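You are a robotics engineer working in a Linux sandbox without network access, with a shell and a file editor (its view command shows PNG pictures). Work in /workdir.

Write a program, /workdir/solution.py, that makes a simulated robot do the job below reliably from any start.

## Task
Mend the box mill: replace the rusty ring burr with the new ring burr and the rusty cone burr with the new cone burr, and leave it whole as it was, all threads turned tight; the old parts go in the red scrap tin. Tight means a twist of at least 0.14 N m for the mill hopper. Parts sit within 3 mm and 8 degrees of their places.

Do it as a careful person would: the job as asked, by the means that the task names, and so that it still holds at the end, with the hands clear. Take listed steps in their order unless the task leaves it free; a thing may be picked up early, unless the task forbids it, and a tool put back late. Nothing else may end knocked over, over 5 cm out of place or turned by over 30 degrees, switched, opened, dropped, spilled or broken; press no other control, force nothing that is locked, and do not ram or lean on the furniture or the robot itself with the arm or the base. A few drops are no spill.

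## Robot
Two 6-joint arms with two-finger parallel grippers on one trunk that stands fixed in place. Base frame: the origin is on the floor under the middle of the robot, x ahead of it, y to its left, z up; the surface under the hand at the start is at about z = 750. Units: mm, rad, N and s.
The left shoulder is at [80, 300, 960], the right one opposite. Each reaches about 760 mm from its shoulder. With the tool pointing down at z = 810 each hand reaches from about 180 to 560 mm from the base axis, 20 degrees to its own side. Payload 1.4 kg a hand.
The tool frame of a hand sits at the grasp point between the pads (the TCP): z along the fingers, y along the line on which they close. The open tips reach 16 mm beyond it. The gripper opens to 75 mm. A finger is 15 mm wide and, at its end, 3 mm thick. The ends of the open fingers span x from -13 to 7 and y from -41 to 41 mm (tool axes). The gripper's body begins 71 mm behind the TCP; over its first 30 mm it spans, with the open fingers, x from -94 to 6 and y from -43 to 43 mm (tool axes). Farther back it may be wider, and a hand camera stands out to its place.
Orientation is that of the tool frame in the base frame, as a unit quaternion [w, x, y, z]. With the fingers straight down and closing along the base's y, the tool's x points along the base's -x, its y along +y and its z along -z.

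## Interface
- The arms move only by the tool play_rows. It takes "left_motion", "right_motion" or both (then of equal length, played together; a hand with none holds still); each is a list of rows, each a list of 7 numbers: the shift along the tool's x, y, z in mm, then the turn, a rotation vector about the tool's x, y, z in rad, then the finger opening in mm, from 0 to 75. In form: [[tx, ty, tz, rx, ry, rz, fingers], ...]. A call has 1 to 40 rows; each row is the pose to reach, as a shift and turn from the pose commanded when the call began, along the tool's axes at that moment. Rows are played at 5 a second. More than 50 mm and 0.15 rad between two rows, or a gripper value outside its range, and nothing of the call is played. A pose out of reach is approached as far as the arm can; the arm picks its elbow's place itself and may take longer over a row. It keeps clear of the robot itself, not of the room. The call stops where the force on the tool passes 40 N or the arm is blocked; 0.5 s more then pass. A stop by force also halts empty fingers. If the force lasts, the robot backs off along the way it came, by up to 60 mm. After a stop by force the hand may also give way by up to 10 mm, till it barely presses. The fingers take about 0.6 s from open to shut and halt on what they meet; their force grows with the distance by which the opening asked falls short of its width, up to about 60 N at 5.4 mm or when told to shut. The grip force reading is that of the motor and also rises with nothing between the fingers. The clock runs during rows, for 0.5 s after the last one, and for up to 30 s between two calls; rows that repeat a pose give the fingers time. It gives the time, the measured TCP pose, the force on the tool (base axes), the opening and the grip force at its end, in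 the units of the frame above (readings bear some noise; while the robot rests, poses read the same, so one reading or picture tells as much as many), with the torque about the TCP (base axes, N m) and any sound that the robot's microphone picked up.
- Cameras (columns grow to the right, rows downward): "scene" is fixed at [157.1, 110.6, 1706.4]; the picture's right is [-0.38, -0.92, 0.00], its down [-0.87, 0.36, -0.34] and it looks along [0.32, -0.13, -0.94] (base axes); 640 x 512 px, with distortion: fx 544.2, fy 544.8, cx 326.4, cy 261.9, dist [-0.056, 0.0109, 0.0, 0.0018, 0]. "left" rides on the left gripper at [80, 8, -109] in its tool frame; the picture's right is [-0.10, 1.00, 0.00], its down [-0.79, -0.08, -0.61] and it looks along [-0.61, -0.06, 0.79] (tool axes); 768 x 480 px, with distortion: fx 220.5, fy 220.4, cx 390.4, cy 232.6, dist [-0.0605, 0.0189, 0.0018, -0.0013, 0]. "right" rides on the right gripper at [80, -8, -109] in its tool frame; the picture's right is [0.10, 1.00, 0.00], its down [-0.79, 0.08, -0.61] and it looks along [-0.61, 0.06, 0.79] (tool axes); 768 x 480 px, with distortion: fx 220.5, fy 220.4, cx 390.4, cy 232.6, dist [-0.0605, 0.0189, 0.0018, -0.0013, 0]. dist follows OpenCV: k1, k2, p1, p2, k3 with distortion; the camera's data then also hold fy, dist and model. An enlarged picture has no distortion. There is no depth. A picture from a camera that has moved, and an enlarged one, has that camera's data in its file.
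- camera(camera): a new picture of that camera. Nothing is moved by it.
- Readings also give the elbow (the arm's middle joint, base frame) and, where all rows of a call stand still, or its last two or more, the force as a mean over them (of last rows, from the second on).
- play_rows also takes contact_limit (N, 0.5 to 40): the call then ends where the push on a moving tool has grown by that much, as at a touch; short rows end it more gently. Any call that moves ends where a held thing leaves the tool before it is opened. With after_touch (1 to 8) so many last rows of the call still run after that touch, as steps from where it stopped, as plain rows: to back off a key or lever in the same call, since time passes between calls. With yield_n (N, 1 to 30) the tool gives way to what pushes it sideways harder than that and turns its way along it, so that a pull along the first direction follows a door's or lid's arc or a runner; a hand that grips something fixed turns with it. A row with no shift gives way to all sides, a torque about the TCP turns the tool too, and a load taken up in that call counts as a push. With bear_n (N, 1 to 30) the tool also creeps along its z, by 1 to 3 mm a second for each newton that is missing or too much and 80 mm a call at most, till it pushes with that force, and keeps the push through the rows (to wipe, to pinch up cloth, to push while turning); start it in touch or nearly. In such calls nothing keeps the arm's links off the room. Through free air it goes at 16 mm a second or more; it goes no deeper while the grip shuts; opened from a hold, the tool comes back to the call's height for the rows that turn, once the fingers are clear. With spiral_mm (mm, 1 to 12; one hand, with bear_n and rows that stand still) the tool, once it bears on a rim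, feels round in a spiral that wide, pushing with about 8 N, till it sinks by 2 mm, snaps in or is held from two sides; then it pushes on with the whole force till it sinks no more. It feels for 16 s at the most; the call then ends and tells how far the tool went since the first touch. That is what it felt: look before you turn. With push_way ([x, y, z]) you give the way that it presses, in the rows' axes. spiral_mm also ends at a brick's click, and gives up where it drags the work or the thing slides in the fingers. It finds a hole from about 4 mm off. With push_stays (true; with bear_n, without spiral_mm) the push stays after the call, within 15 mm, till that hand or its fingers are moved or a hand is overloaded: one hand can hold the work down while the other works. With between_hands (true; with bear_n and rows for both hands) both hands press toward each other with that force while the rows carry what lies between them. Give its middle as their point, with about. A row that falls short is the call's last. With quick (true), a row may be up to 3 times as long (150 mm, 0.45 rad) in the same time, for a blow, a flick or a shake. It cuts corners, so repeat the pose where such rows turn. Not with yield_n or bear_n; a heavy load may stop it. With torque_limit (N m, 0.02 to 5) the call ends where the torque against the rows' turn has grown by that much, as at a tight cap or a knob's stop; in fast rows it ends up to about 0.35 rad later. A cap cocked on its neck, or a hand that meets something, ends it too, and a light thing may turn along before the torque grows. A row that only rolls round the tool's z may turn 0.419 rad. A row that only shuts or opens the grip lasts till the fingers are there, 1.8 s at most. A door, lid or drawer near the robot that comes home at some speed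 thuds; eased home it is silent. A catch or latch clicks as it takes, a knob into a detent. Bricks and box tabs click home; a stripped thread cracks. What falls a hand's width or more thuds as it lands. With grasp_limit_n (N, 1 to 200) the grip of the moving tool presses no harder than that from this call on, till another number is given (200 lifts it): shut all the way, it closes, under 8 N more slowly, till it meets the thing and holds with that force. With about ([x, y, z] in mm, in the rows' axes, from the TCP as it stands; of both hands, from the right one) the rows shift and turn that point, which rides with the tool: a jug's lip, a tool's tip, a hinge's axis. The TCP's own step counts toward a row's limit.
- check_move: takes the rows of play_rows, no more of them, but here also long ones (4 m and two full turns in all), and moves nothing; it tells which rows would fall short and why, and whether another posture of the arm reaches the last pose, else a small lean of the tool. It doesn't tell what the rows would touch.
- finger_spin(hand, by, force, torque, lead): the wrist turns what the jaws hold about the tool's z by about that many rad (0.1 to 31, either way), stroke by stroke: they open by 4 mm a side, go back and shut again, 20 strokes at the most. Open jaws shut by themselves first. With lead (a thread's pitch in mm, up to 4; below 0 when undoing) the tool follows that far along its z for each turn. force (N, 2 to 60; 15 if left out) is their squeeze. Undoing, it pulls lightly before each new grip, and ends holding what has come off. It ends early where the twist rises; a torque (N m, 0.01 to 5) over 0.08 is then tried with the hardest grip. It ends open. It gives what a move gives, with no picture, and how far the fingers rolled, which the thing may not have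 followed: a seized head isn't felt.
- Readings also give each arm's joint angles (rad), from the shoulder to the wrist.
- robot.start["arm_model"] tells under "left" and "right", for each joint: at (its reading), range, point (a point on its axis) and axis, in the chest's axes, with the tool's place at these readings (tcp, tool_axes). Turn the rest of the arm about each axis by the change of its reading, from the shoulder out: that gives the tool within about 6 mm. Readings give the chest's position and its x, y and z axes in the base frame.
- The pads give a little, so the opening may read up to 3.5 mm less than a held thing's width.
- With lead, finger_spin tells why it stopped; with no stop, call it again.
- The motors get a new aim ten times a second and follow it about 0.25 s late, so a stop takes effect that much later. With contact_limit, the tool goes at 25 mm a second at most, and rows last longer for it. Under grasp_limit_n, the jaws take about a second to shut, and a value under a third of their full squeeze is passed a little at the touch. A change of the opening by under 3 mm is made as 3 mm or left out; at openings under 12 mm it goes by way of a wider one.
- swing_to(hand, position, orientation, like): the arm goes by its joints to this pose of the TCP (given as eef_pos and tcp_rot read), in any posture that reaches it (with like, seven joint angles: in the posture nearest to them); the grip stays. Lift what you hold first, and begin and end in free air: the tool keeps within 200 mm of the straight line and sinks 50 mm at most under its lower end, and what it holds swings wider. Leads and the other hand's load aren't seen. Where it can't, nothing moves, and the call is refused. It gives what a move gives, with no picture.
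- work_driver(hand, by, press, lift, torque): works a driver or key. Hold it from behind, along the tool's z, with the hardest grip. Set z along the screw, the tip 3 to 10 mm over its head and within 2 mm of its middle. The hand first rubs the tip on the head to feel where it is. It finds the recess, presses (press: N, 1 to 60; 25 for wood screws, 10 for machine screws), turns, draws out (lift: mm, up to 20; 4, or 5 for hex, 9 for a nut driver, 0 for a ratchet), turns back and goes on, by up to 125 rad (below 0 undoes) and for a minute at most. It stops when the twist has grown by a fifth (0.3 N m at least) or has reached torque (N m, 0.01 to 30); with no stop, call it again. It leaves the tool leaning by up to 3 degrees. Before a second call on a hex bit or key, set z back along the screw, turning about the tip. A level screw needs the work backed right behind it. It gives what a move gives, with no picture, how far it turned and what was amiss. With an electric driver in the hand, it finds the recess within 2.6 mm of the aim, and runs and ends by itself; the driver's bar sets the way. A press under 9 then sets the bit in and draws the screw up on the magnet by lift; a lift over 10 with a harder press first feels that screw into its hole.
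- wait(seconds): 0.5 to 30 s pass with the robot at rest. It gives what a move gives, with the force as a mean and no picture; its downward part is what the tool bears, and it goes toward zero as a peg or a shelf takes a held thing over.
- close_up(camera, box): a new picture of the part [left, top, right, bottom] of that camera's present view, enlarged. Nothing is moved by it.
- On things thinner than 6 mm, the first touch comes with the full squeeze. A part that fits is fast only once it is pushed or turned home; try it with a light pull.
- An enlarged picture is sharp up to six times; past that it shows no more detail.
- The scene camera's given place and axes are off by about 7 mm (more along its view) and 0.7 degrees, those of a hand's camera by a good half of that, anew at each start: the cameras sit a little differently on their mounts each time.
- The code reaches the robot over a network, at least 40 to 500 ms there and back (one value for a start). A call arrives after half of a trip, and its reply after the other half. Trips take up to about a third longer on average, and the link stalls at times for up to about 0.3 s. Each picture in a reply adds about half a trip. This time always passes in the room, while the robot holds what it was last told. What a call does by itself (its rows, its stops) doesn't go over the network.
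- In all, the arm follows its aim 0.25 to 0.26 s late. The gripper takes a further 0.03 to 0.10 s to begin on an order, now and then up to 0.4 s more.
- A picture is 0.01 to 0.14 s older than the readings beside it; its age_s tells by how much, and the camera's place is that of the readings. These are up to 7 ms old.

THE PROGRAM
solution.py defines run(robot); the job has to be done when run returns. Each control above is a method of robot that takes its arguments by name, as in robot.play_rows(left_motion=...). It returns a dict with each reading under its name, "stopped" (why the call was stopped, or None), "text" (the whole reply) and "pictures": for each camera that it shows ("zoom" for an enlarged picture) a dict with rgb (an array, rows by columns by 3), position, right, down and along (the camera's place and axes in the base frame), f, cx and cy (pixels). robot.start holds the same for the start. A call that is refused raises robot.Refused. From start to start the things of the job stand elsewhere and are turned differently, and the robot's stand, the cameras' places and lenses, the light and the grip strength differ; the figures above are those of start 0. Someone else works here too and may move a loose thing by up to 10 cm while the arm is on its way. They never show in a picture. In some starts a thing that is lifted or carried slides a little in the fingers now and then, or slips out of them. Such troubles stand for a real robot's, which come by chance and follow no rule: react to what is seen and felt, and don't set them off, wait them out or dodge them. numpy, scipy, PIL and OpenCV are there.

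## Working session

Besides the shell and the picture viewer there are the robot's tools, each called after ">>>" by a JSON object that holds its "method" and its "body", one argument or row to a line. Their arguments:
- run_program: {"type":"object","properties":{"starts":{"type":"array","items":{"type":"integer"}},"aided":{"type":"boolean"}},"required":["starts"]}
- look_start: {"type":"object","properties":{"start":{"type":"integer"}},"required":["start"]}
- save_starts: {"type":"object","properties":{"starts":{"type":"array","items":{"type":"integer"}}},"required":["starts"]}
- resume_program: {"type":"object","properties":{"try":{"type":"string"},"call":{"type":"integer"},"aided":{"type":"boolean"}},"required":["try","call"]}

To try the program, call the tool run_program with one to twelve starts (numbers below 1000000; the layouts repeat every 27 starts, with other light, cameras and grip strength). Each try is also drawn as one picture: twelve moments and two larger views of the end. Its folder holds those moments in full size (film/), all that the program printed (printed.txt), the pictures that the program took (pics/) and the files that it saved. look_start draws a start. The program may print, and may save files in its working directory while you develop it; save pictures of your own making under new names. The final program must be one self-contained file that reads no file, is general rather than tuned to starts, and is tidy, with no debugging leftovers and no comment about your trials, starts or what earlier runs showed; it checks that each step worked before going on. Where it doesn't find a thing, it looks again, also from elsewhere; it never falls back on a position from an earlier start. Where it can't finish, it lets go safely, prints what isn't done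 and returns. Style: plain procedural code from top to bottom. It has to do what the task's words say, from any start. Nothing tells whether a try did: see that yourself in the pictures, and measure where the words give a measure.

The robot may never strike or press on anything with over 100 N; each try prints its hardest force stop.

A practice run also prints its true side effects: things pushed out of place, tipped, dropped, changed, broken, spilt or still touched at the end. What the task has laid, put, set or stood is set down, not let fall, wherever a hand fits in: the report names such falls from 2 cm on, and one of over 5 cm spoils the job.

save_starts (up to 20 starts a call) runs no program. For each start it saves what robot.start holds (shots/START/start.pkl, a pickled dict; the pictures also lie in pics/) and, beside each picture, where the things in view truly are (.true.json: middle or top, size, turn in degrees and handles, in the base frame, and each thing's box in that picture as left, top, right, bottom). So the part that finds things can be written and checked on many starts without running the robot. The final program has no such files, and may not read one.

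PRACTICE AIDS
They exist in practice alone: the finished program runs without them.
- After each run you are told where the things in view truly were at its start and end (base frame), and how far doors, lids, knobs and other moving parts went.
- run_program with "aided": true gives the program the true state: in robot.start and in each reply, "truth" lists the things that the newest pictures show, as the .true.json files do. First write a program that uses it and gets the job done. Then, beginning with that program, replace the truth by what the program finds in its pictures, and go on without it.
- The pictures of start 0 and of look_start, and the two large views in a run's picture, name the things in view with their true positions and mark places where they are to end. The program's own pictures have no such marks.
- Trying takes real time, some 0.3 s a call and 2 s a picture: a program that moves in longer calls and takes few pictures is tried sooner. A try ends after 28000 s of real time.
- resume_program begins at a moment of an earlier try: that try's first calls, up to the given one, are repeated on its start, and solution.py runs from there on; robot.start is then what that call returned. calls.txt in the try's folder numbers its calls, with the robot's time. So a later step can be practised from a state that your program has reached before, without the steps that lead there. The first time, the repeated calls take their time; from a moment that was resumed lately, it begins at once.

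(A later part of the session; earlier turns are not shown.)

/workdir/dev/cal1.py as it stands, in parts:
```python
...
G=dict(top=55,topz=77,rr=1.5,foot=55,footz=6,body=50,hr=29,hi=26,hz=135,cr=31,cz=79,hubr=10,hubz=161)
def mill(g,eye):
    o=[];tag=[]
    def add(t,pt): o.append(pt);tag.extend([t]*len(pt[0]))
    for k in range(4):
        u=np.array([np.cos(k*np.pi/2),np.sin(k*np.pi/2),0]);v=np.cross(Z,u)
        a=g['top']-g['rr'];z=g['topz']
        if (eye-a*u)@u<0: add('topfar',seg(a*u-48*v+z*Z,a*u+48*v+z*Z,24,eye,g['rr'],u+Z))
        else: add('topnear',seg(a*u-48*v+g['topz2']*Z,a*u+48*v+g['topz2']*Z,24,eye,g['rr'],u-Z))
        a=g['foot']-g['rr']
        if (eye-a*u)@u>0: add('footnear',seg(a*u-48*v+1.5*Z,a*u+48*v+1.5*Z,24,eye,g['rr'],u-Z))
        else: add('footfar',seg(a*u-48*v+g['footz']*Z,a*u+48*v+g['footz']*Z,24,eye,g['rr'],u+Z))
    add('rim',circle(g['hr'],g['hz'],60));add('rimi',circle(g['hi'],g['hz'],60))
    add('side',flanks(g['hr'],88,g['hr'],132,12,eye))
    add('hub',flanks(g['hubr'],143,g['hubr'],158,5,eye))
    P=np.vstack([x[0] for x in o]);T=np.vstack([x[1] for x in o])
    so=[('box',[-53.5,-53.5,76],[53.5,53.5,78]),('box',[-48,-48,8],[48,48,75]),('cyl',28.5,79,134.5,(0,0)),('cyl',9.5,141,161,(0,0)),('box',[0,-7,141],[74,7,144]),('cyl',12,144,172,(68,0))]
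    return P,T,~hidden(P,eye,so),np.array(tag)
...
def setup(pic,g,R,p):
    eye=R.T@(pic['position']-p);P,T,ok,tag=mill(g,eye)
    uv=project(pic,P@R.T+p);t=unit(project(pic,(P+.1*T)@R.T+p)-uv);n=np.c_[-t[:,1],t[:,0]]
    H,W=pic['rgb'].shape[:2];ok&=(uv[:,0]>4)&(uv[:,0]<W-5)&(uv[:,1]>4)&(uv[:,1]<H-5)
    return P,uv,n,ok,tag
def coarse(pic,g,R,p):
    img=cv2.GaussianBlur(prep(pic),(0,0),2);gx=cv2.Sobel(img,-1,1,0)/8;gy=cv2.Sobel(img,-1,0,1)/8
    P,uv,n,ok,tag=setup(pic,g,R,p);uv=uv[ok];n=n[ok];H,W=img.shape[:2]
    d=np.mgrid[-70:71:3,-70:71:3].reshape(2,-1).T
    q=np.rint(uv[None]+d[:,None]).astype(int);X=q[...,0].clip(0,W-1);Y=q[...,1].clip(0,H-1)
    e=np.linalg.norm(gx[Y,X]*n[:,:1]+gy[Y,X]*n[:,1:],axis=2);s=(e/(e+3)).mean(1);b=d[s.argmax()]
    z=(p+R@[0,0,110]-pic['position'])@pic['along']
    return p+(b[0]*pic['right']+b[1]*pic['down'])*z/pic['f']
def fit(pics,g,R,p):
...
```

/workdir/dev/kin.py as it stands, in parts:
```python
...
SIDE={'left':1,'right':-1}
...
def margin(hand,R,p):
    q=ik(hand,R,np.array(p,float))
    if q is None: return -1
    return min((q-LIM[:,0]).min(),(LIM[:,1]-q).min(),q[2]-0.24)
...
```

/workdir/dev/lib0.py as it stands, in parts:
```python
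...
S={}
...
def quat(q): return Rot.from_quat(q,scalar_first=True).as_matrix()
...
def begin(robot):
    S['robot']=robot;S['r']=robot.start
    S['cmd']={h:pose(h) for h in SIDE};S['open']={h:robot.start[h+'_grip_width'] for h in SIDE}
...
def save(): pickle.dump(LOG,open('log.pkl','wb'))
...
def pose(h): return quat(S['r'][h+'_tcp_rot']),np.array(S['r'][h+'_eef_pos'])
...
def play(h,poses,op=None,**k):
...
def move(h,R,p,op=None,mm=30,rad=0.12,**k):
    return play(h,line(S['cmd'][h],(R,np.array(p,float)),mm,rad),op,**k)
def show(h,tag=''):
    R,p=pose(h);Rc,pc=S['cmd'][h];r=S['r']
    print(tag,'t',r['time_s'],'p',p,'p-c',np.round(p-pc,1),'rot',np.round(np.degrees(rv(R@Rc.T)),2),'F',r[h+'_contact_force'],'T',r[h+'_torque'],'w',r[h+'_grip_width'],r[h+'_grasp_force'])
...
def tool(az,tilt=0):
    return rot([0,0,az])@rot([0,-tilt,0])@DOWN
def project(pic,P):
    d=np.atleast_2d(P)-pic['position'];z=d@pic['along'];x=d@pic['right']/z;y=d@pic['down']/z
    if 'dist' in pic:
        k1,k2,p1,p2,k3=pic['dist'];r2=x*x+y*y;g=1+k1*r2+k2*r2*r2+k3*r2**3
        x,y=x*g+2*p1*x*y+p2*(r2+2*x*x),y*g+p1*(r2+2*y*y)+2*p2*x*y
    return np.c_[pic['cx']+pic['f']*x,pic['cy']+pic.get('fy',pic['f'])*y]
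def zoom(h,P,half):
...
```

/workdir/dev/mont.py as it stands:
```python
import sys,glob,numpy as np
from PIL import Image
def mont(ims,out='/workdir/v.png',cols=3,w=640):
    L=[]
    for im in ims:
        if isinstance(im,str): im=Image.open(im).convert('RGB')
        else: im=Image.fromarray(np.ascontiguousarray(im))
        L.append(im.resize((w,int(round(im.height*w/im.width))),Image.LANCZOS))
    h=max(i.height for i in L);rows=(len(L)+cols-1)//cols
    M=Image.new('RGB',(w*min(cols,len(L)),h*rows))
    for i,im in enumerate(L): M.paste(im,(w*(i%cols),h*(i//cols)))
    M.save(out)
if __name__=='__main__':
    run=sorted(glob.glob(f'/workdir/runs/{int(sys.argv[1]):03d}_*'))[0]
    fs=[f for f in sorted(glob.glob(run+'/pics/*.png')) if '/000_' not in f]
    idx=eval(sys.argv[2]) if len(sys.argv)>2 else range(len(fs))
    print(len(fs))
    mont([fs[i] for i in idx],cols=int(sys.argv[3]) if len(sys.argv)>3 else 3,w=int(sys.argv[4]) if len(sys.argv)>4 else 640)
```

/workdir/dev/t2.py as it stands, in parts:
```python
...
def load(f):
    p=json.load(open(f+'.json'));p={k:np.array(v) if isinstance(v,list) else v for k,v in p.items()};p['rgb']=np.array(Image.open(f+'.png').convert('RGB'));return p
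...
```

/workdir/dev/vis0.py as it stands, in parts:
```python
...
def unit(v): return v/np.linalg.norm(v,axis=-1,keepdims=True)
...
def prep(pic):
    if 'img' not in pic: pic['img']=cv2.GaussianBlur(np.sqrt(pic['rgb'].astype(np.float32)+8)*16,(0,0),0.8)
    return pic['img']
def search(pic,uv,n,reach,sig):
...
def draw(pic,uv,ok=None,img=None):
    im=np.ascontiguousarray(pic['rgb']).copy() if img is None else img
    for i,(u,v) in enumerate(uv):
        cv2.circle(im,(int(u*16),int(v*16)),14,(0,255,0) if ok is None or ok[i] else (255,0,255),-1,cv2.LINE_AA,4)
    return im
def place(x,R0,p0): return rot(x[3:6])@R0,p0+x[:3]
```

```bash
cd /workdir/dev; cat > cal2.py <<'E'
from cal1 import *
import cal1
from t2 import load
G.update(top=52,topz=77,topz2=76,rr=1.5,foot=55,footz=6,hr=29,hi=25.8)
L=pickle.load(open('../runs/004_start0/log.pkl','rb'))
pics=[(r['pictures']['zoom'],rd) for n,k,r,c,rd in L if n=='close_up' and k['camera']=='left']
R0=rot([0,0,np.radians(-122)]);p0=np.array([465,223,750.]);V=[]
for i in range(0,20,2):
    pp=[pics[i][0],pics[i+1][0]]
    Rs=rot([0.01,0.03,-0.035])@R0
    p=coarse(pp[0],G,Rs,p0+[0,0,135]-Rs@[0,0,135]);R,p,e=fit(pp[:1],G,Rs,p);R,p,e=fit(pp,G,R,p);V.append([pp,R,p])
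pp=[load('../runs/003_start16/pics/002_zoom')];R=rot([0,0,np.radians(-97)]);p=coarse(pp[0],G,R,np.array([454,183,750.]));R,p,e=fit(pp,G,R,p);V.append([pp,R,p])
names=['topz','topz2','footz','hi','hubr','top','hr']
for rep in range(10):
    N=len(names);A=[];b=[];tags=[]
    for i,(pp,R,p) in enumerate(V):
        for pic in pp:
            P,uv,n,ok,tag=setup(pic,G,R,p);d,s=search(pic,uv,n,10,4 if rep<5 else 2)
            Jm=np.zeros((len(P),N+6*len(V)));eye=R.T@(pic['position']-p)
            for j,k in enumerate(names):
                g=dict(G);g[k]+=1e-3;Jm[:,j]=((project(pic,mill(g,eye)[0]@R.T+p)-uv)*n).sum(1)/1e-3
            for j,e in enumerate(np.eye(6)):
                R2,p2=place(e*1e-4,R,p);Jm[:,N+6*i+j]=((project(pic,P@R2.T+p2)-uv)*n).sum(1)/1e-4
            w=s/(s+8);A.append((Jm*w[:,None])[ok]);b.append((d*w)[ok]);tags.append(tag[ok])
    A=np.vstack(A);b=np.hstack(b);tags=np.hstack(tags);x=np.zeros(A.shape[1])
    for it in range(8):
        r=b-A@x;w=1/(1+(r/.5)**2);x=np.linalg.solve((A.T*w)@A+np.eye(len(x))*.01,(A.T*w)@b)
    G.update({k:G[k]+x[i] for i,k in enumerate(names)})
    for i,v in enumerate(V): v[1:]=place(x[N+6*i:],v[1],v[2])
print({k:round(float(G[k]),2) for k in names},np.median(abs(r)),{str(t):round(float(np.median(abs(r[tags==t]))),2) for t in set(tags)})
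ims=[]
for pp,R,p in V:
    print(p+R@[0,0,135]-p0-[0,0,135],np.degrees(rv(R@R0.T)))
    P,uv,n,ok,tag=setup(pp[0],G,R,p);ims.append(draw(pp[0],uv[ok]))
mont([ims[0],ims[-1]],cols=2,w=768)
pickle.dump([(pics[2*i][1],v[1],v[2]) for i,v in enumerate(V[:-1])],open('cal1.pkl','wb'))
E
time python3 cal2.py
```

```text
{'topz': 77.29, 'topz2': 75.17, 'footz': 9.46, 'hi': 26.17, 'hubr': 10.1, 'top': 51.33, 'hr': 29.49} 0.22545376662021233 {'topnear': 0.03, 'footfar': 0.19, 'footnear': 0.11, 'hub': 0.23, 'rim': 0.2, 'side': 0.31, 'rimi': 0.28, 'topfar': 0.06}
[ 0.2    4.246 -6.216] [ 0.951  1.36  -1.804]
[-0.547  4.97  -5.974] [ 0.876  1.227 -1.847]
[ 1.899  4.989 -8.234] [ 1.378  1.042 -1.822]
[-0.809  4.232 -3.589] [ 0.181  1.697 -2.17 ]
[-4.57   2.312 -5.168] [ 1.136  1.656 -3.866]
[-5.02  -0.67  -4.527] [ 0.109  1.935 -2.027]
[ 0.29   3.924 -6.216] [ 0.747  1.183 -2.348]
[ 3.061  1.587 -5.304] [-0.153  1.28  -2.673]
[ 2.973 -0.625 -4.852] [-0.311  1.807 -3.857]
[ 0.804  5.71  -6.089] [ 0.834  1.244 -1.874]
[-15.133 -35.096   3.156] [ 0.513  0.153 25.362]
real	0m7.310s
user	0m8.121s
sys	0m0.351s
```

View /workdir/v.png

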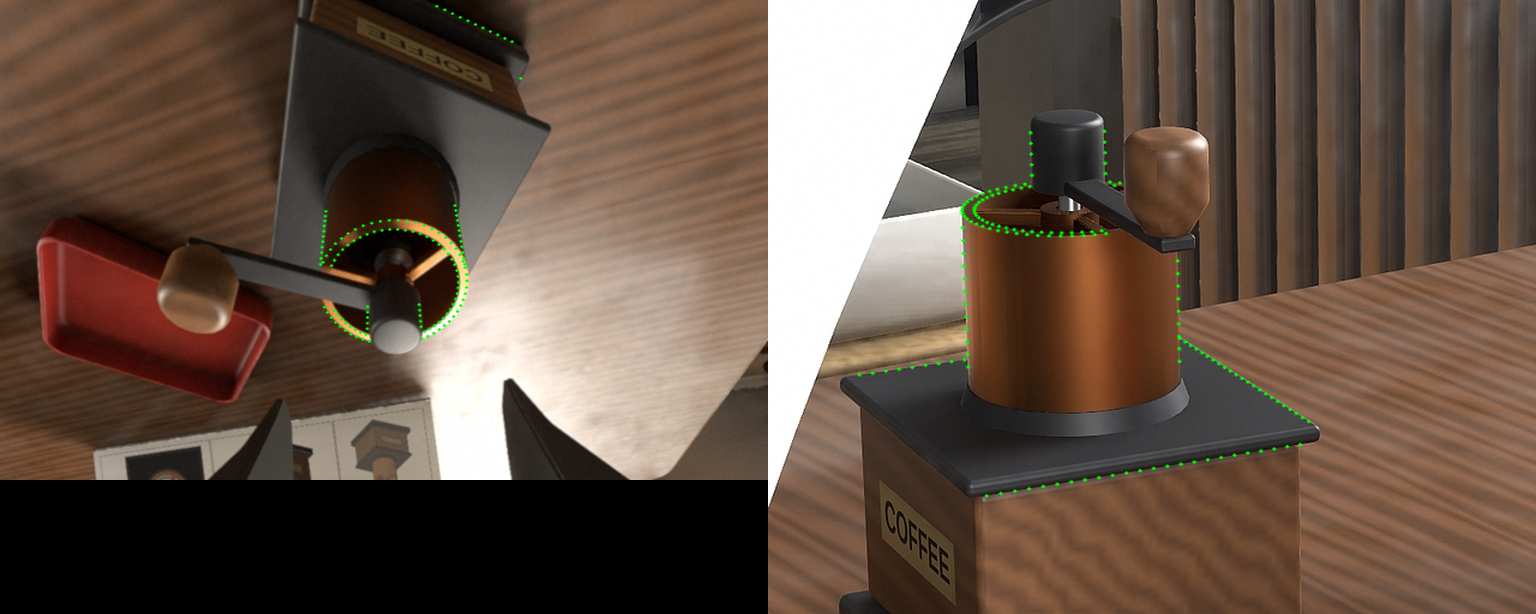

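```bash
cd /workdir/dev; sed -i "s/('box',\[-53.5,-53.5,76\],\[53.5,53.5,78\]),('box',\[-48,-48,8\],\[48,48,75\])/('box',[-50,-50,75.5],[50,50,77]),('box',[-46,-46,8],[46,46,73])/" cal1.py; sed -i "s/^G.update(top=52.*/G.update(top=51.5,topz=77.3,topz2=75.5,rr=1.5,foot=55,footz=6.5,hr=29.3,hi=26)/; s/mont(\[ims\[0\],ims\[-1\]\],cols=2,w=768)/mont([ims[0],ims[8]],cols=2,w=640)/" cal2.py; python3 cal2.py
```

```text
{'topz': 77.29, 'topz2': 75.69, 'footz': 9.53, 'hi': 26.09, 'hubr': 10.07, 'top': 51.64, 'hr': 29.4} 0.22798871817715982 {'hub': 0.24, 'side': 0.31, 'topfar': 0.24, 'footfar': 0.25, 'footnear': 0.11, 'rim': 0.2, 'topnear': 0.15, 'rimi': 0.3}
[-0.147  4.339 -5.739] [ 1.027  1.335 -2.305]
[-0.892  5.045 -5.385] [ 0.867  1.194 -2.137]
[ 1.398  5.08  -7.746] [ 1.479  1.055 -1.977]
[-1.05   4.286 -3.116] [ 0.258  1.533 -2.089]
[-4.861  2.003 -4.563] [ 0.897  1.998 -2.111]
[-5.03  -0.881 -4.153] [ 0.246  2.007 -2.043]
[ 0.126  3.959 -6.004] [ 0.812  1.016 -2.313]
[ 3.003  1.701 -5.063] [-0.622  1.47  -2.516]
[ 3.127 -0.263 -4.12 ] [ 0.072  1.699 -2.564]
[ 0.449  5.782 -5.589] [ 0.8    1.162 -1.896]
[-16.584 -37.912   3.939] [ 0.631  0.21  25.513]
```

View /workdir/v.png

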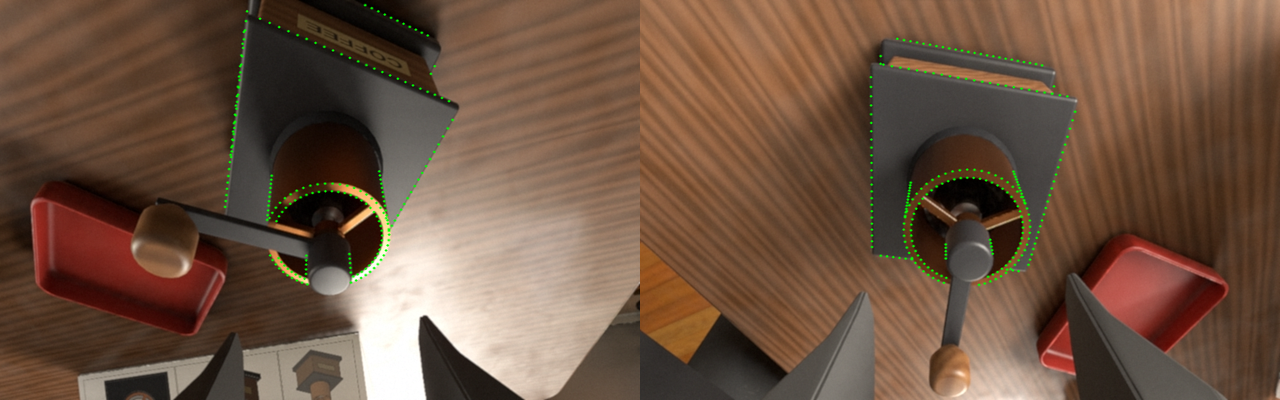

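```bash
cd /workdir; cat > solution.py <<'E'
import sys; sys.path.insert(0,'/workdir/dev')
from lib0 import *
def run(robot):
    sys.stdout=open('out.txt','w',buffering=1)
    begin(robot)
    for h in SIDE:
        R,p=S['cmd'][h]
        move(h,R,p+[0,0,80])
        move(h,tool(0,0),[300,SIDE[h]*300,960])
        for op in (75,40,12):
            move(h,*S['cmd'][h],op);play(h,[S['cmd'][h]]*2);show(h)
            R,p=pose(h)
            zoom(h,p,38 if op>20 else 20)
    save()
E
```

```text
(no output)
```

>>> {"method": "run_program", "body": {
  "starts": [0]
}}

```text
start 0: the program ran to its end; ended at 18 s after 22 calls; force stops 0; side effects: none; picture: runs/005_start0/film.png
truly, at the start (base frame, mm): box mill middle [465.0, 223.0, 826.0], turned -122.0 degrees; new ring burr middle [485.0, -137.0, 776.0], turned 26.0 degrees; new cone burr middle [478.0, -212.0, 783.0], turned -171.0 degrees; mill hopper middle [465.0, 223.0, 860.0], turned -122.0 degrees; mill crank middle [447.0, 194.0, 906.0], turned -122.0 degrees; rusty ring burr middle [465.0, 223.0, 845.0], turned -122.0 degrees; rusty cone burr middle [465.0, 223.0, 852.0], turned -122.0 degrees; red scrap tin top [550.0, 15.0, 754.0], turned 44.0 degrees; spares board middle [488.0, -200.0, 758.0], turned -90.0 degrees; red scrap tin middle [550.0, 15.0, 764.0], turned 44.0 degrees; shallow washing basket middle [410.0, 690.0, 772.0], turned 0.0 degrees; blue gym shorts middle [420.0, 698.0, 785.0], its own corners (two of the hem, then the upper outer ends) [[451.0, 741.0, 755.0], [353.0, 721.0, 755.0], [354.0, 759.0, 774.0], [430.0, 808.0, 756.0]], the middle of its top edge [334.0, 696.0, 807.0], 21% lying open
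truly, at the end (base frame, mm): box mill middle [465.0, 223.0, 826.0], turned -122.0 degrees; new ring burr middle [485.0, -137.0, 776.0], turned 26.0 degrees; new cone burr middle [478.0, -212.0, 783.0], turned -171.0 degrees; mill hopper middle [465.0, 223.0, 860.0], turned -122.0 degrees; mill crank middle [447.0, 194.0, 906.0], turned -122.0 degrees; rusty ring burr middle [465.0, 223.0, 845.0], turned -122.0 degrees; rusty cone burr middle [465.0, 223.0, 852.0], turned -122.0 degrees; red scrap tin top [550.0, 15.0, 754.0], turned 44.0 degrees; spares board middle [488.0, -200.0, 758.0], turned -90.0 degrees; red scrap tin middle [550.0, 15.0, 764.0], turned 44.0 degrees
```

```bash
cd /workdir; cat runs/005*/out.txt | cut -c1-200; python3 dev/mont.py 5 "[0,2,3,5]" 2 768
```

```text
 t 4.4 p [300.8 300.1 959.2] p-c [ 0.8  0.1 -0.8] rot [-0.11 -0.11  0.11] F [1.9, 1.1, 1.1] T [0.0, 0.02, 0.03] w 75.0 0.0
 t 6.6 p [300.8 300.2 959.2] p-c [ 0.8  0.2 -0.8] rot [-0.11 -0.    0.11] F [-0.8, 0.1, 0.2] T [0.0, 0.01, 0.05] w 40.0 0.1
 t 9.0 p [300.8 300.  959.2] p-c [ 0.8  0.  -0.8] rot [-0.11 -0.    0.11] F [1.0, -0.2, -0.4] T [0.01, 0.0, -0.03] w 12.0 0.0
 t 13.6 p [ 300.3 -299.4  959.2] p-c [ 0.3  0.6 -0.8] rot [ 0.23  0.23 -0.  ] F [1.0, -0.8, 0.5] T [-0.01, 0.01, 0.05] w 75.0 0.1
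 t 15.9 p [ 300.1 -300.   959.2] p-c [ 0.1  0.  -0.8] rot [ 0.34  0.23 -0.11] F [1.5, -0.2, 0.2] T [0.01, 0.01, -0.01] w 40.0 0.1
 t 18.1 p [ 300.1 -299.8  959.4] p-c [ 0.1  0.2 -0.6] rot [0.23 0.   0.  ] F [-0.3, -0.1, 0.1] T [0.02, 0.0, 0.01] w 12.0 0.0
6
```

View /workdir/v.png

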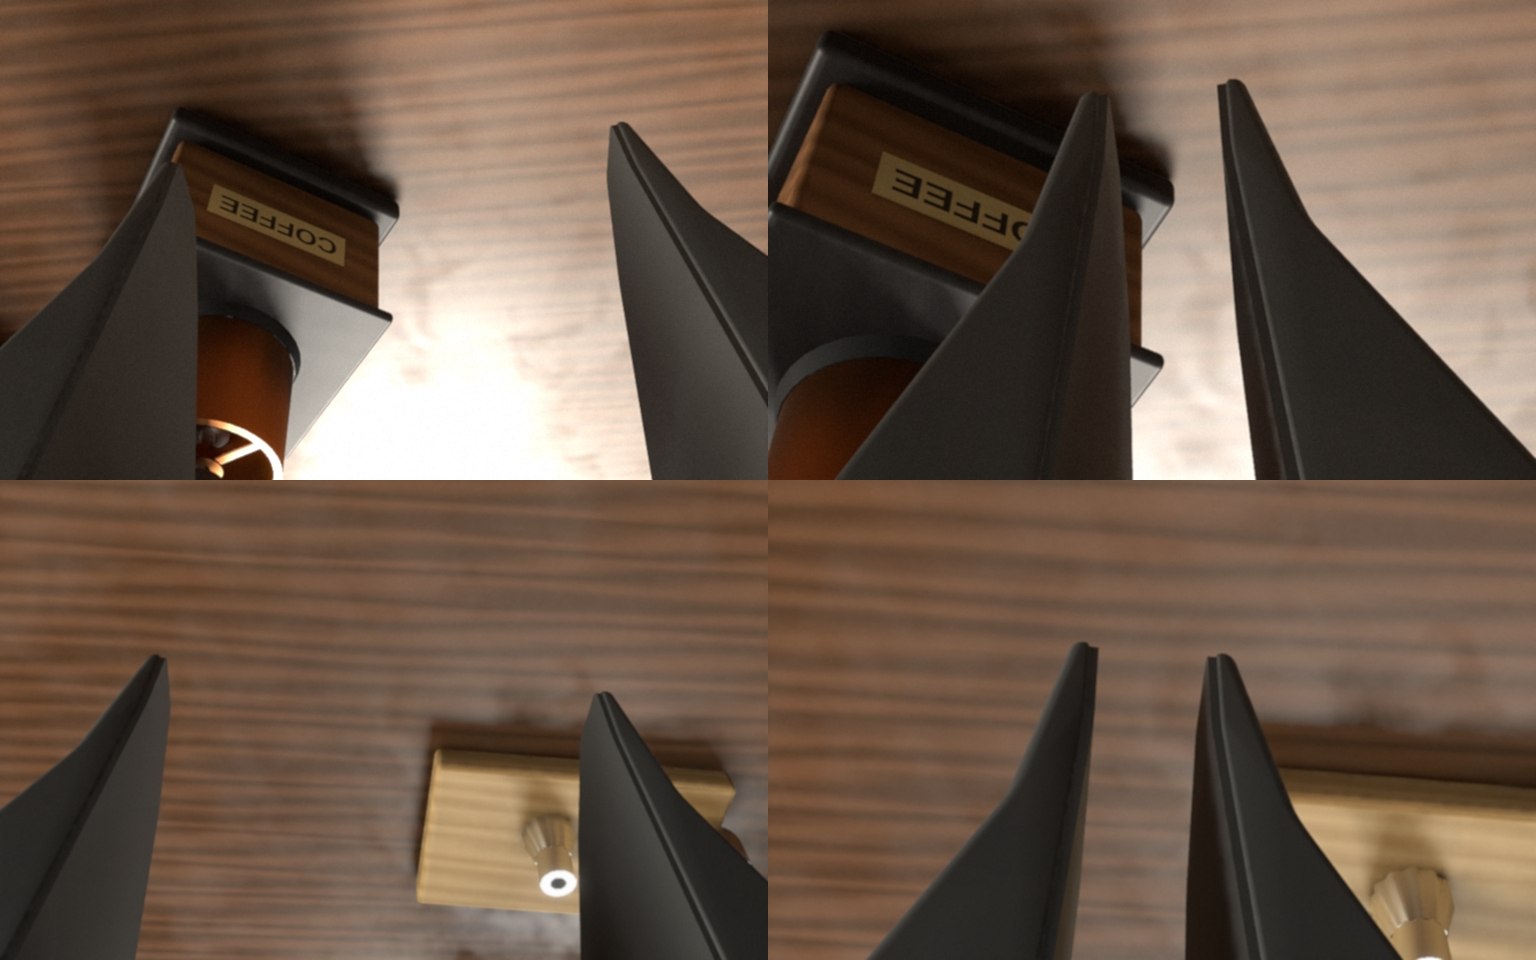

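```bash
cd /workdir/dev; cat > cal3.py <<'E'
from vis0 import *
import pickle,os
from mont import mont
from scipy.sparse import lil_matrix
def totool(pic,rd,h):
    R,p=quat(rd[h+'_tcp_rot']),np.array(rd[h+'_eef_pos']);o=dict(pic)
    o['position']=R.T@(pic['position']-p)
    for k in('right','down','along'):o[k]=R.T@pic[k]
    o['w']=rd[h+'_grip_width'];return o
L=pickle.load(open('../runs/005_start0/log.pkl','rb'))
zs=[(k['camera'],totool(r['pictures']['zoom'],rd,k['camera'])) for n,k,r,c,rd in L if n=='close_up']
def back(pic,uv,ax,val):
    d=pic['along']+pic['right']*(uv[0]-pic['cx'])/pic['f']+pic['down']*(uv[1]-pic['cy'])/pic['f']
    return pic['position']+d*(val-pic['position'][ax])/d[ax]
if __name__=='__main__':
  for h,z in zs: print(h,z['position'],z['right'],z['down'],z['along'],z['f'])
  pic=zs[0][1]
  for uv in((611,126),(607,180),(653,480)):print(back(pic,uv,1,37.5))
  for uv in((181,165),(194,208),(197,480)):print(back(pic,uv,1,-37.5))
  for uv in((628,124),(700,211),(768,260),(172,162),(97,260),(0,347)):print(back(pic,uv,0,6))
  pic=zs[3][1]
  for uv in((596,213),(581,260),(581,480)):print(back(pic,uv,1,37.5))
  for uv in((165,178),(170,230),(136,480)):print(back(pic,uv,1,-37.5))
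  A={'left':[],'right':[]}
  for s in os.listdir('../shots'):
    d=pickle.load(open(f'../shots/{s}/start.pkl','rb'))
    for h in A:
        t=totool(d['pictures'][h],d,h);A[h].append(np.r_[t['position'],t['right'],t['along'],t['f'],t['cx'],t['cy'],t['dist'][0]])
  for h in A: print(np.mean(A[h],0),'\n',np.std(A[h],0))
E
python3 cal3.py
```

```text
left [  79.768    7.743 -108.275] [-0.097  0.995 -0.001] [-0.788 -0.078 -0.611] [-0.608 -0.059  0.792] 835.8
left [  79.984    7.744 -108.116] [-0.097  0.995 -0.001] [-0.787 -0.077 -0.612] [-0.609 -0.059  0.791] 835.8
left [  80.084    7.744 -108.116] [-0.097  0.995 -0.001] [-0.787 -0.077 -0.612] [-0.609 -0.059  0.791] 1312.5
right [  78.637   -7.963 -109.219] [ 0.098  0.995 -0.001] [-0.787  0.077 -0.612] [-0.609  0.061  0.791] 831.4
right [  78.421   -8.001 -109.137] [0.099 0.995 0.   ] [-0.787  0.079 -0.612] [-0.609  0.06   0.791] 831.4
right [  78.4     -8.364 -108.934] [ 0.099  0.995 -0.002] [-0.788  0.077 -0.611] [-0.609  0.062  0.791] 1311.1
[11.134 37.5   11.528]
[ 0.829 37.5   11.524]
[-26.336  37.5   -29.441]
[  3.741 -37.5    23.716]
[ -6.051 -37.5    24.044]
[-38.009 -37.5   -14.837]
[ 6.    42.68  20.675]
[ 6.    46.962 -6.606]
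[  6.     52.336 -19.074]
[  6.    -38.068  21.135]
[  6.    -44.025  -6.849]
[  6.    -52.469 -25.195]
[ 0.364 37.5   12.978]
[-10.361  37.5    13.29 ]
[-34.626  37.5   -17.904]
[  1.311 -37.5    11.347]
[-10.081 -37.5    12.191]
[-35.629 -37.5   -22.751]
[  80.084    7.874 -108.51    -0.098    0.995   -0.      -0.609   -0.06     0.791  220.5    390.4    232.6     -0.06 ] 
 [0.205 0.268 0.209 0.001 0.    0.001 0.001 0.001 0.001 0.    0.    0.    0.   ]
[  80.      -7.632 -109.039    0.097    0.995   -0.      -0.609    0.06     0.791  220.5    390.4    232.6     -0.06 ] 
 [1.143 1.164 0.276 0.001 0.    0.001 0.001 0.001 0.001 0.    0.    0.    0.   ]
```

```bash
cd /workdir/dev; cat > cal4.py <<'E'
from cal3 import *
G=dict(ze=16.,xr=-6.,xf=4.5,xr2=-35.,ax0=6.,ay0=2.5,ax1=6.,ay1=7.5,bx0=6.,by0=9.5,bx1=6.,by1=22.)
def fingers(g,w,eye):
    o=[];tag=[]
    for s in(1,-1):
        y=lambda d:s*(w/2+d)
        def add(t,pt): o.append(pt);tag.extend([t]*len(pt[0]))
        if s*eye[1]<w/2-3:
            add('end',seg([g['xf']-1,y(0),g['ze']],[g['xr']+1,y(0),g['ze']],6))
            add('rear',seg([g['xr']-1.3,y(0),14],[g['xr2'],y(0),-28],20))
        add('A',seg([g['ax0'],y(g['ay0']),14],[g['ax1'],y(g['ay1']),-6],14))
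        add('B',seg([g['bx0'],y(g['by0']),-12],[g['bx1'],y(g['by1']),-40],14))
    return np.vstack([x[0] for x in o]),np.vstack([x[1] for x in o]),np.array(tag)
def moved(pic,x):
    o=dict(pic);R=rot(x[3:]);o['position']=pic['position']+x[:3]
    for k in('right','down','along'):o[k]=R@pic[k]
    return o
def setup(pic,g,x):
    c=moved(pic,x);P,T,tag=fingers(g,pic['w'],pic['position']);uv=project(c,P);t=unit(project(c,P+.1*T)-uv);n=np.c_[-t[:,1],t[:,0]]
    H,W=pic['rgb'].shape[:2];return P,uv,n,(uv[:,0]>4)&(uv[:,0]<W-5)&(uv[:,1]>4)&(uv[:,1]<H-5),tag
def coarse(pic):
    img=cv2.GaussianBlur(prep(pic),(0,0),pic['f']/300);gx=cv2.Sobel(img,-1,1,0)/8;gy=cv2.Sobel(img,-1,0,1)/8;H,W=img.shape[:2]
    best=(-1,0)
    for dz in np.arange(-10,11,2.):
        x=np.r_[pic['along']*dz,0,0,0];P,uv,n,ok,tag=setup(pic,G,x);uv=uv[ok];n=n[ok];k=pic['f']/140
        d=np.mgrid[-8:8.1:.5,-8:8.1:.5].reshape(2,-1).T
        q=np.rint(uv[None]+k*d[:,None]).astype(int);X=q[...,0].clip(0,W-1);Y=q[...,1].clip(0,H-1)
        e=np.linalg.norm(gx[Y,X]*n[:,:1]+gy[Y,X]*n[:,1:],axis=2);s=(e/(e+6)).mean(1);b=d[s.argmax()]
        if s.max()>best[0]: best=(s.max(),x-np.r_[b[0]*pic['right']+b[1]*pic['down'],0,0,0])
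    return best[1]
V=[]
for s in sorted(map(int,os.listdir('../shots'))):
    d=pickle.load(open(f'../shots/{s}/start.pkl','rb'))
    for h in('left','right'):
        pp=[totool(d['pictures'][h],d,h)]
        if s==0: pp=[z for hh,z in zs if hh==h]
        for p in pp: prep(p)
        V.append([pp,coarse(pp[0])])
names=[k for k in G if k!='xf']
for rep in range(14):
    N=len(names);A=[];b=[];tags=[];M=N+6*len(V);vi=[]
    for i,(pp,x) in enumerate(V):
        for pic in pp:
            sig=(1.2 if rep<5 else .5)*pic['f']/140
            P,uv,n,ok,tag=setup(pic,G,x);d,s=search(pic,uv,n,int(3*sig)+2,max(sig,1));Jm=np.zeros((len(P),M))
            for j,k in enumerate(names):
                g=dict(G);g[k]+=1e-3;Jm[:,j]=((setup(pic,g,x)[1]-uv)*n).sum(1)/1e-3
            for j,e in enumerate(np.eye(6)):Jm[:,N+6*i+j]=((project(moved(pic,x+e*1e-4),P)-uv)*n).sum(1)/1e-4
            w=s/(s+8);A.append((Jm*w[:,None])[ok]);b.append((d*w)[ok]);tags.append(tag[ok]);vi.append(np.full(ok.sum(),i))
    A=np.vstack(A);b=np.hstack(b);tags=np.hstack(tags);vi=np.hstack(vi);x=np.zeros(M)
    pr=np.r_[[1e-2]*N,np.tile([1/2.5**2]*3+[1/.004**2]*3,len(V))]*.3**2;x0=np.r_[np.zeros(N),np.hstack([v[1] for v in V])]
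    for it in range(6):
        r=b-A@x;w=1/(1+(r/.4)**2);x=np.linalg.solve((A.T*w)@A+np.diag(pr),(A.T*w)@b-pr*x0)
    G.update({k:G[k]+x[i] for i,k in enumerate(names)})
    for i,v in enumerate(V): v[1]=v[1]+x[N+6*i:N+6*i+6]
print({k:round(float(G[k]),2) for k in names},np.median(abs(r)),{str(t):round(float(np.median(abs(r[tags==t]))),2) for t in set(tags)})
X=np.array([v[1] for v in V]);X[:,3:]*=57.3
print(X[:2],X[::2].mean(0),X[::2].std(0),X[1::2].mean(0),X[1::2].std(0),sep='\n')
print(np.round([np.median(abs(r[vi==i])) for i in range(len(V))],2))
mont([draw(p,setup(p,G,V[i][1])[1]) for i,p in((0,V[0][0][0]),(1,V[1][0][2]))],cols=2,w=640)
E
time python3 cal4.py
```

```text
{'ze': 15.9, 'xr': -7.42, 'xr2': -37.44, 'ax0': 6.64, 'ay0': 2.23, 'ax1': 6.45, 'ay1': 5.9, 'bx0': 6.39, 'by0': 7.1, 'bx1': 6.83, 'by1': 18.39} 0.09373612321843626 {'rear': 0.14, 'end': 0.1, 'A': 0.09, 'B': 0.06}
[[-2.641 -2.316 -4.088 -0.282  0.552  0.049]
 [ 5.234  0.716  2.409  0.06  -0.069  0.175]]
[-0.682  0.696  0.665  0.03  -0.031  0.045]
[3.533 2.498 3.112 0.281 0.265 0.166]
[ 0.682 -0.635 -0.665 -0.071  0.035 -0.062]
[4.281 2.76  3.808 0.204 0.225 0.165]
[0.44 0.29 0.06 0.05 0.07 0.08 0.1  0.1  0.07 0.12 0.07 0.07 0.16 0.09 0.1  0.12 0.15 0.06 0.09 0.11 0.05 0.12 0.09 0.09 0.07 0.08 0.1  0.07 0.1  0.1  0.15 0.14 0.12
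 0.11 0.1  0.09 0.08 0.11 0.05 0.06 0.1  0.08 0.14 0.08 0.06 0.11 0.08 0.08 0.08 0.14 0.12 0.09 0.1  0.09 0.06 0.08 0.08 0.08 0.09 0.1  0.07 0.09 0.07 0.09 0.05 0.07
 0.14 0.11 0.1  0.09 0.07 0.07]
real	0m25.558s
user	0m30.510s
sys	0m1.795s
```

View /workdir/v.png

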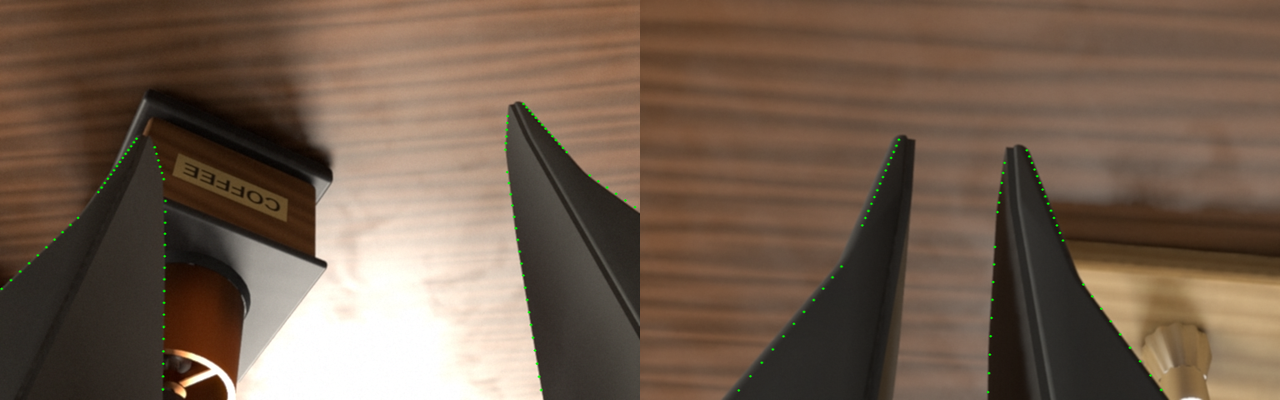

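```bash
mkdir -p /workdir/src; cd /workdir/src; cat > a_head.py <<'E'
"""Mend the box mill: take it apart, change both burrs and build it up again.

Units are mm, rad and N.  A pose is a pair (rotation matrix, position).
"""
import cv2
import numpy as np
from scipy.spatial import ConvexHull
from scipy.spatial.transform import Rotation

X, Y, Z = np.eye(3)
DEG = np.pi / 180
SIDE = {'left': 1, 'right': -1}
S = {}  # the robot, its newest readings and all that has been measured


class Trouble(Exception):
    """A step did not work out."""


# ---------------------------------------------------------------- geometry

def unit(v):
    return v / (np.linalg.norm(v, axis=-1, keepdims=True) + 1e-12)


def norm(v):
    return float(np.linalg.norm(v))


def rot(v):
    return cv2.Rodrigues(np.asarray(v, float))[0]


def rotvec(R):
    return Rotation.from_matrix(R).as_rotvec()


def wrap(angle, period=2 * np.pi):
    return (angle + period / 2) % period - period / 2


def heading(v):
    return float(np.arctan2(v[1], v[0]))


def level(angle):
    return np.array([np.cos(angle), np.sin(angle), 0.0])


def between(a, b):
    """The shortest rotation that takes direction a to direction b."""
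    axis = np.cross(a, b)
    if norm(axis) < 1e-9:
        axis = np.cross(a, [0.6, 0.8, 0.01]) * 1e-9
    return rot(axis / norm(axis) * np.arctan2(norm(axis), a @ b))


def chain(a, b):
    return a[0] @ b[0], a[0] @ b[1] + a[1]


def inverse(a):
    return a[0].T, -a[0].T @ a[1]


def apply(a, points):
    return np.asarray(points, float) @ a[0].T + a[1]


def shifted(a, v):
    return a[0], a[1] + v


def turned(a, R, pivot):
    return R @ a[0], pivot + R @ (a[1] - pivot)


def gap(a, b):
    """Shift and rotation vector that lead from pose a to pose b."""
    return np.r_[b[1] - a[1], rotvec(b[0] @ a[0].T)]


def nudged(a, step):
    return rot(step[3:]) @ a[0], a[1] + step[:3]


def line(a, b, mm=30.0, rad=0.12):
    step = gap(a, b)
    n = int(max(1, np.ceil(norm(step[:3]) / mm), np.ceil(norm(step[3:]) / rad)))
    return [nudged(a, step * i / n) for i in range(1, n + 1)]


E
cat > c_edges.py <<'E'
# ---------------------------------------------------------------- edge models

def segment(a, b, n):
    """Points along a straight edge, each with its tangent."""
    a, b = np.array(a, float), np.array(b, float)
    return np.c_[a + np.outer((np.arange(n) + 0.5) / n, b - a), np.tile(unit(b - a), (n, 1))]


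def rounded(a, b, n, eye, radius, outward):
    """The outline of a rounded edge whose core runs from a to b."""
    edge = segment(a, b, n)
    across = unit(np.cross(edge[:, 3:], edge[:, :3] - eye))
    edge[:, :3] += radius * across * np.sign(across @ outward)[:, None]
    return edge


def circle(r, z, n, x=0.0):
    a = 2 * np.pi * (np.arange(n) + 0.5) / n
    return np.c_[x + r * np.cos(a), r * np.sin(a), np.full(n, z), -np.sin(a), np.cos(a), np.zeros(n)]


def flanks(r0, z0, r1, z1, n, eye, x=0.0):
    """The two outlines of an upright cylinder or cone."""
    foot = x * X
    ratio = (r0 + (r1 - r0) * (eye[2] - z0) / (z1 - z0)) / (norm((eye - foot)[:2]) + 1e-9)
    if abs(ratio) > 0.97:
        return np.zeros((0, 6))
    ways = [level(heading(eye - foot) + s * np.arccos(ratio)) for s in (1, -1)]
    return np.vstack([segment(foot + r0 * u + z0 * Z, foot + r1 * u + z1 * Z, n) for u in ways])


def solid(points):
    planes = ConvexHull(np.array(points, float)).equations
    return np.unique(planes.round(4), axis=0)


def block(xs, ys, zs):
    return solid([[x, y, z] for x in xs for y in ys for z in zs])


def drum(r0, z0, r1, z1, x=0.0):
    return solid(np.vstack([circle(r0, z0, 20, x), circle(r1, z1, 20, x)])[:, :3])


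def hidden(points, eye, solids):
    """Which points the given convex solids hide from the eye."""
    out = np.zeros(len(points), bool)
    for planes in solids:
        start = points @ planes[:, :3].T + planes[:, 3]
        rate = (eye - points) @ planes[:, :3].T + 1e-9
        t = -start / rate
        out |= np.where(rate < 0, t, 0).max(1) < np.where(rate > 0, t, 1).min(1).clip(max=1)
    return out


def in_sight(edges, eye, solids):
    edges = np.vstack(edges)
    return edges[~hidden(edges[:, :3], eye, solids)]


E
cd ../dev; cat > harness.py <<'E'
import pickle,sys,time,numpy as np
np.set_printoptions(precision=2,suppress=True,linewidth=200)
class Logged:
    def __init__(s,robot,quiet=True):
        s.r=robot;s.start=robot.start;s.Refused=robot.Refused;s.n=0
        s.f=open('log.pkl','wb');pickle.dump(('start',{},robot.start),s.f);s.truth={}
        s.note(robot.start)
        if quiet: sys.stdout=open('out.txt','w',buffering=1)
    def note(s,r):
        for t in r.get('truth',[]):
            if 'centre' in t: s.truth[t['name']]=t
    def __getattr__(s,name):
        def f(**k):
            s.n+=1
            r=getattr(s.r,name)(**k);s.note(r)
            r2=dict(r);r2['pictures']={c:{a:b for a,b in p.items() if a!='rgb'} for c,p in r.get('pictures',{}).items()}
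            pickle.dump((name,k,r2),s.f);s.f.flush()
            ex=[l for l in r['text'].split('\n') if not l.startswith(('left_','right_','chest','time_s','left joints','right joints','taken','truth')) and 'an f, cx' not in l]
            if ex and name!='check_move': print(f'   [{s.n}] {name}>',' | '.join(ex)[:400])
            return r
        return f
E
cat > runs.py <<'E'
import pickle,glob,numpy as np
from PIL import Image
def folder(n): return sorted(glob.glob(f'/workdir/runs/{int(n):03d}_*'))[0]
def load(n,rgb=True):
    d=folder(n);L=[]
    with open(d+'/log.pkl','rb') as f:
        while True:
            try: L.append(pickle.load(f))
            except EOFError: break
    fs=[f for f in sorted(glob.glob(d+'/pics/*.png')) if '/000_' not in f]
    fs.sort(key=lambda f:int(f.split('/')[-1].split('_')[0]))
    P=[p for nm,k,r in L[1:] for p in r['pictures'].values()]
    for p,f in zip(P[::-1],fs[::-1]):
        p['file']=f
        if rgb: p['rgb']=np.array(Image.open(f).convert('RGB'))
    return L
E
cd ..; cat > solution.py <<'E'
import sys; sys.path.insert(0,'/workdir/dev')
from lib0 import *
from harness import Logged
def run(robot):
    robot=Logged(robot)
    begin(robot)
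    T=robot.truth
    m=np.array(T['box mill']['centre']);m[2]=0
    for h in SIDE:
        R,p=S['cmd'][h];move(h,R,p+[0,0,90])
    rng=np.random.default_rng(1)
    for h in SIDE:
        az=np.arctan2(m[1]-300*SIDE[h],m[0]-60);n=0
        if np.hypot(m[1]-300*SIDE[h],m[0]-60)>620: continue
        move(h,tool(az,.35),[300,SIDE[h]*300,1000]);zoom(h,pose(h)[1],38)
        for it in range(3000):
            a=rng.uniform(-1,1)*1.5;t=rng.uniform(0,.6);R=tool(az+a,t)@rot([rng.normal()*.15,0,0]);p=m+[0,0,rng.uniform(965,1020)]+np.r_[rng.normal(size=2)*50,0]
            cam=p+R@[80,0,-109];d=R.T@unit(m+[0,0,830]-cam)
            if not(-.55<d[0]<-.05 and abs(d[1])<.4) or cam[2]<1000: continue
            if min(margin(h,*x) for x in line(S['cmd'][h],(R,p)))<.05: continue
            move(h,R,p);show(h)
            zoom(h,m+[0,0,840],95);n+=1
            if n==16: break
        move(h,tool(az,.35),[300,SIDE[h]*400,1000])
def unit(v): return v/np.linalg.norm(v)
E
```

```text
(no output)
```

>>> {"method": "run_program", "body": {
  "starts": [8,13],
  "aided": true
}}

```text
start 8: the program ran to its end; ended at 89 s after 72 calls; force stops 0; side effects: none; picture: runs/006_start8/film.png
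truly, at the start (base frame, mm): box mill middle [479.0, -53.0, 826.0], turned -128.0 degrees; new ring burr middle [385.0, -405.0, 770.0], turned -141.0 degrees; new cone burr middle [284.0, -429.0, 783.0], turned -98.0 degrees; mill hopper middle [479.0, -53.0, 860.0], turned -128.0 degrees; mill crank middle [458.0, -80.0, 906.0], turned -128.0 degrees; rusty ring burr middle [479.0, -53.0, 845.0], turned -128.0 degrees; rusty cone burr middle [479.0, -53.0, 852.0], turned -128.0 degrees; red scrap tin top [542.0, -258.0, 754.0], turned 6.0 degrees; spares board middle [310.0, -380.0, 758.0], turned -135.0 degrees; red scrap tin middle [542.0, -258.0, 764.0], turned 6.0 degrees; box mill leaflet middle [679.0, -466.0, 883.0], turned -135.0 degrees
truly, at the end (base frame, mm): box mill middle [479.0, -53.0, 826.0], turned -128.0 degrees; new ring burr middle [385.0, -405.0, 770.0], turned -141.0 degrees; new cone burr middle [284.0, -429.0, 783.0], turned -98.0 degrees; mill hopper middle [479.0, -53.0, 860.0], turned -128.0 degrees; mill crank middle [458.0, -80.0, 906.0], turned -128.0 degrees; rusty ring burr middle [479.0, -53.0, 845.0], turned -128.0 degrees; rusty cone burr middle [479.0, -53.0, 852.0], turned -128.0 degrees; red scrap tin top [542.0, -258.0, 754.0], turned 6.0 degrees; spares board middle [310.0, -380.0, 758.0], turned -135.0 degrees; red scrap tin middle [542.0, -258.0, 764.0], turned 6.0 degrees; box mill leaflet middle [679.0, -466.0, 883.0], turned -135.0 degrees

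start 13: the program ran to its end; ended at 98 s after 72 calls; force stops 0; side effects: none; picture: runs/006_start13/film.png
truly, at the start (base frame, mm): box mill middle [384.0, 156.0, 826.0], turned -42.0 degrees; new ring burr middle [528.0, -192.0, 776.0], turned 10.0 degrees; new cone burr middle [475.0, -300.0, 759.0], turned 157.0 degrees; mill hopper middle [384.0, 156.0, 860.0], turned -42.0 degrees; mill crank middle [410.0, 133.0, 906.0], turned -42.0 degrees; rusty ring burr middle [384.0, 156.0, 845.0], turned -42.0 degrees; rusty cone burr middle [384.0, 156.0, 852.0], turned -42.0 degrees; red scrap tin top [477.0, -25.0, 754.0], turned -5.0 degrees; spares board middle [488.0, -200.0, 758.0], turned -90.0 degrees; red scrap tin middle [477.0, -25.0, 764.0], turned -5.0 degrees; shallow washing basket middle [410.0, 690.0, 772.0], turned 0.0 degrees; blue gym shorts middle [420.0, 698.0, 785.0], its own corners (two of the hem, then the upper outer ends) [[451.0, 741.0, 755.0], [353.0, 721.0, 755.0], [354.0, 759.0, 774.0], [430.0, 808.0, 756.0]], the middle of its top edge [334.0, 696.0, 807.0], 21% lying open
truly, at the end (base frame, mm): box mill middle [384.0, 156.0, 826.0], turned -42.0 degrees; new ring burr middle [528.0, -192.0, 776.0], turned 10.0 degrees; new cone burr middle [475.0, -300.0, 759.0], turned 157.0 degrees; mill hopper middle [384.0, 156.0, 860.0], turned -42.0 degrees; mill crank middle [410.0, 133.0, 906.0], turned -42.0 degrees; rusty ring burr middle [384.0, 156.0, 845.0], turned -42.0 degrees; rusty cone burr middle [384.0, 156.0, 852.0], turned -42.0 degrees; red scrap tin top [477.0, -25.0, 754.0], turned -5.0 degrees; spares board middle [488.0, -200.0, 758.0], turned -90.0 degrees; blue gym shorts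 middle [420.0, 698.0, 785.0], its own corners (two of the hem, then the upper outer ends) [[451.0, 741.0, 755.0], [353.0, 721.0, 755.0], [354.0, 759.0, 774.0], [430.0, 808.0, 756.0]], the middle of its top edge [334.0, 696.0, 807.0], 21% lying open; shallow washing basket middle [410.0, 690.0, 772.0], turned 0.0 degrees
```

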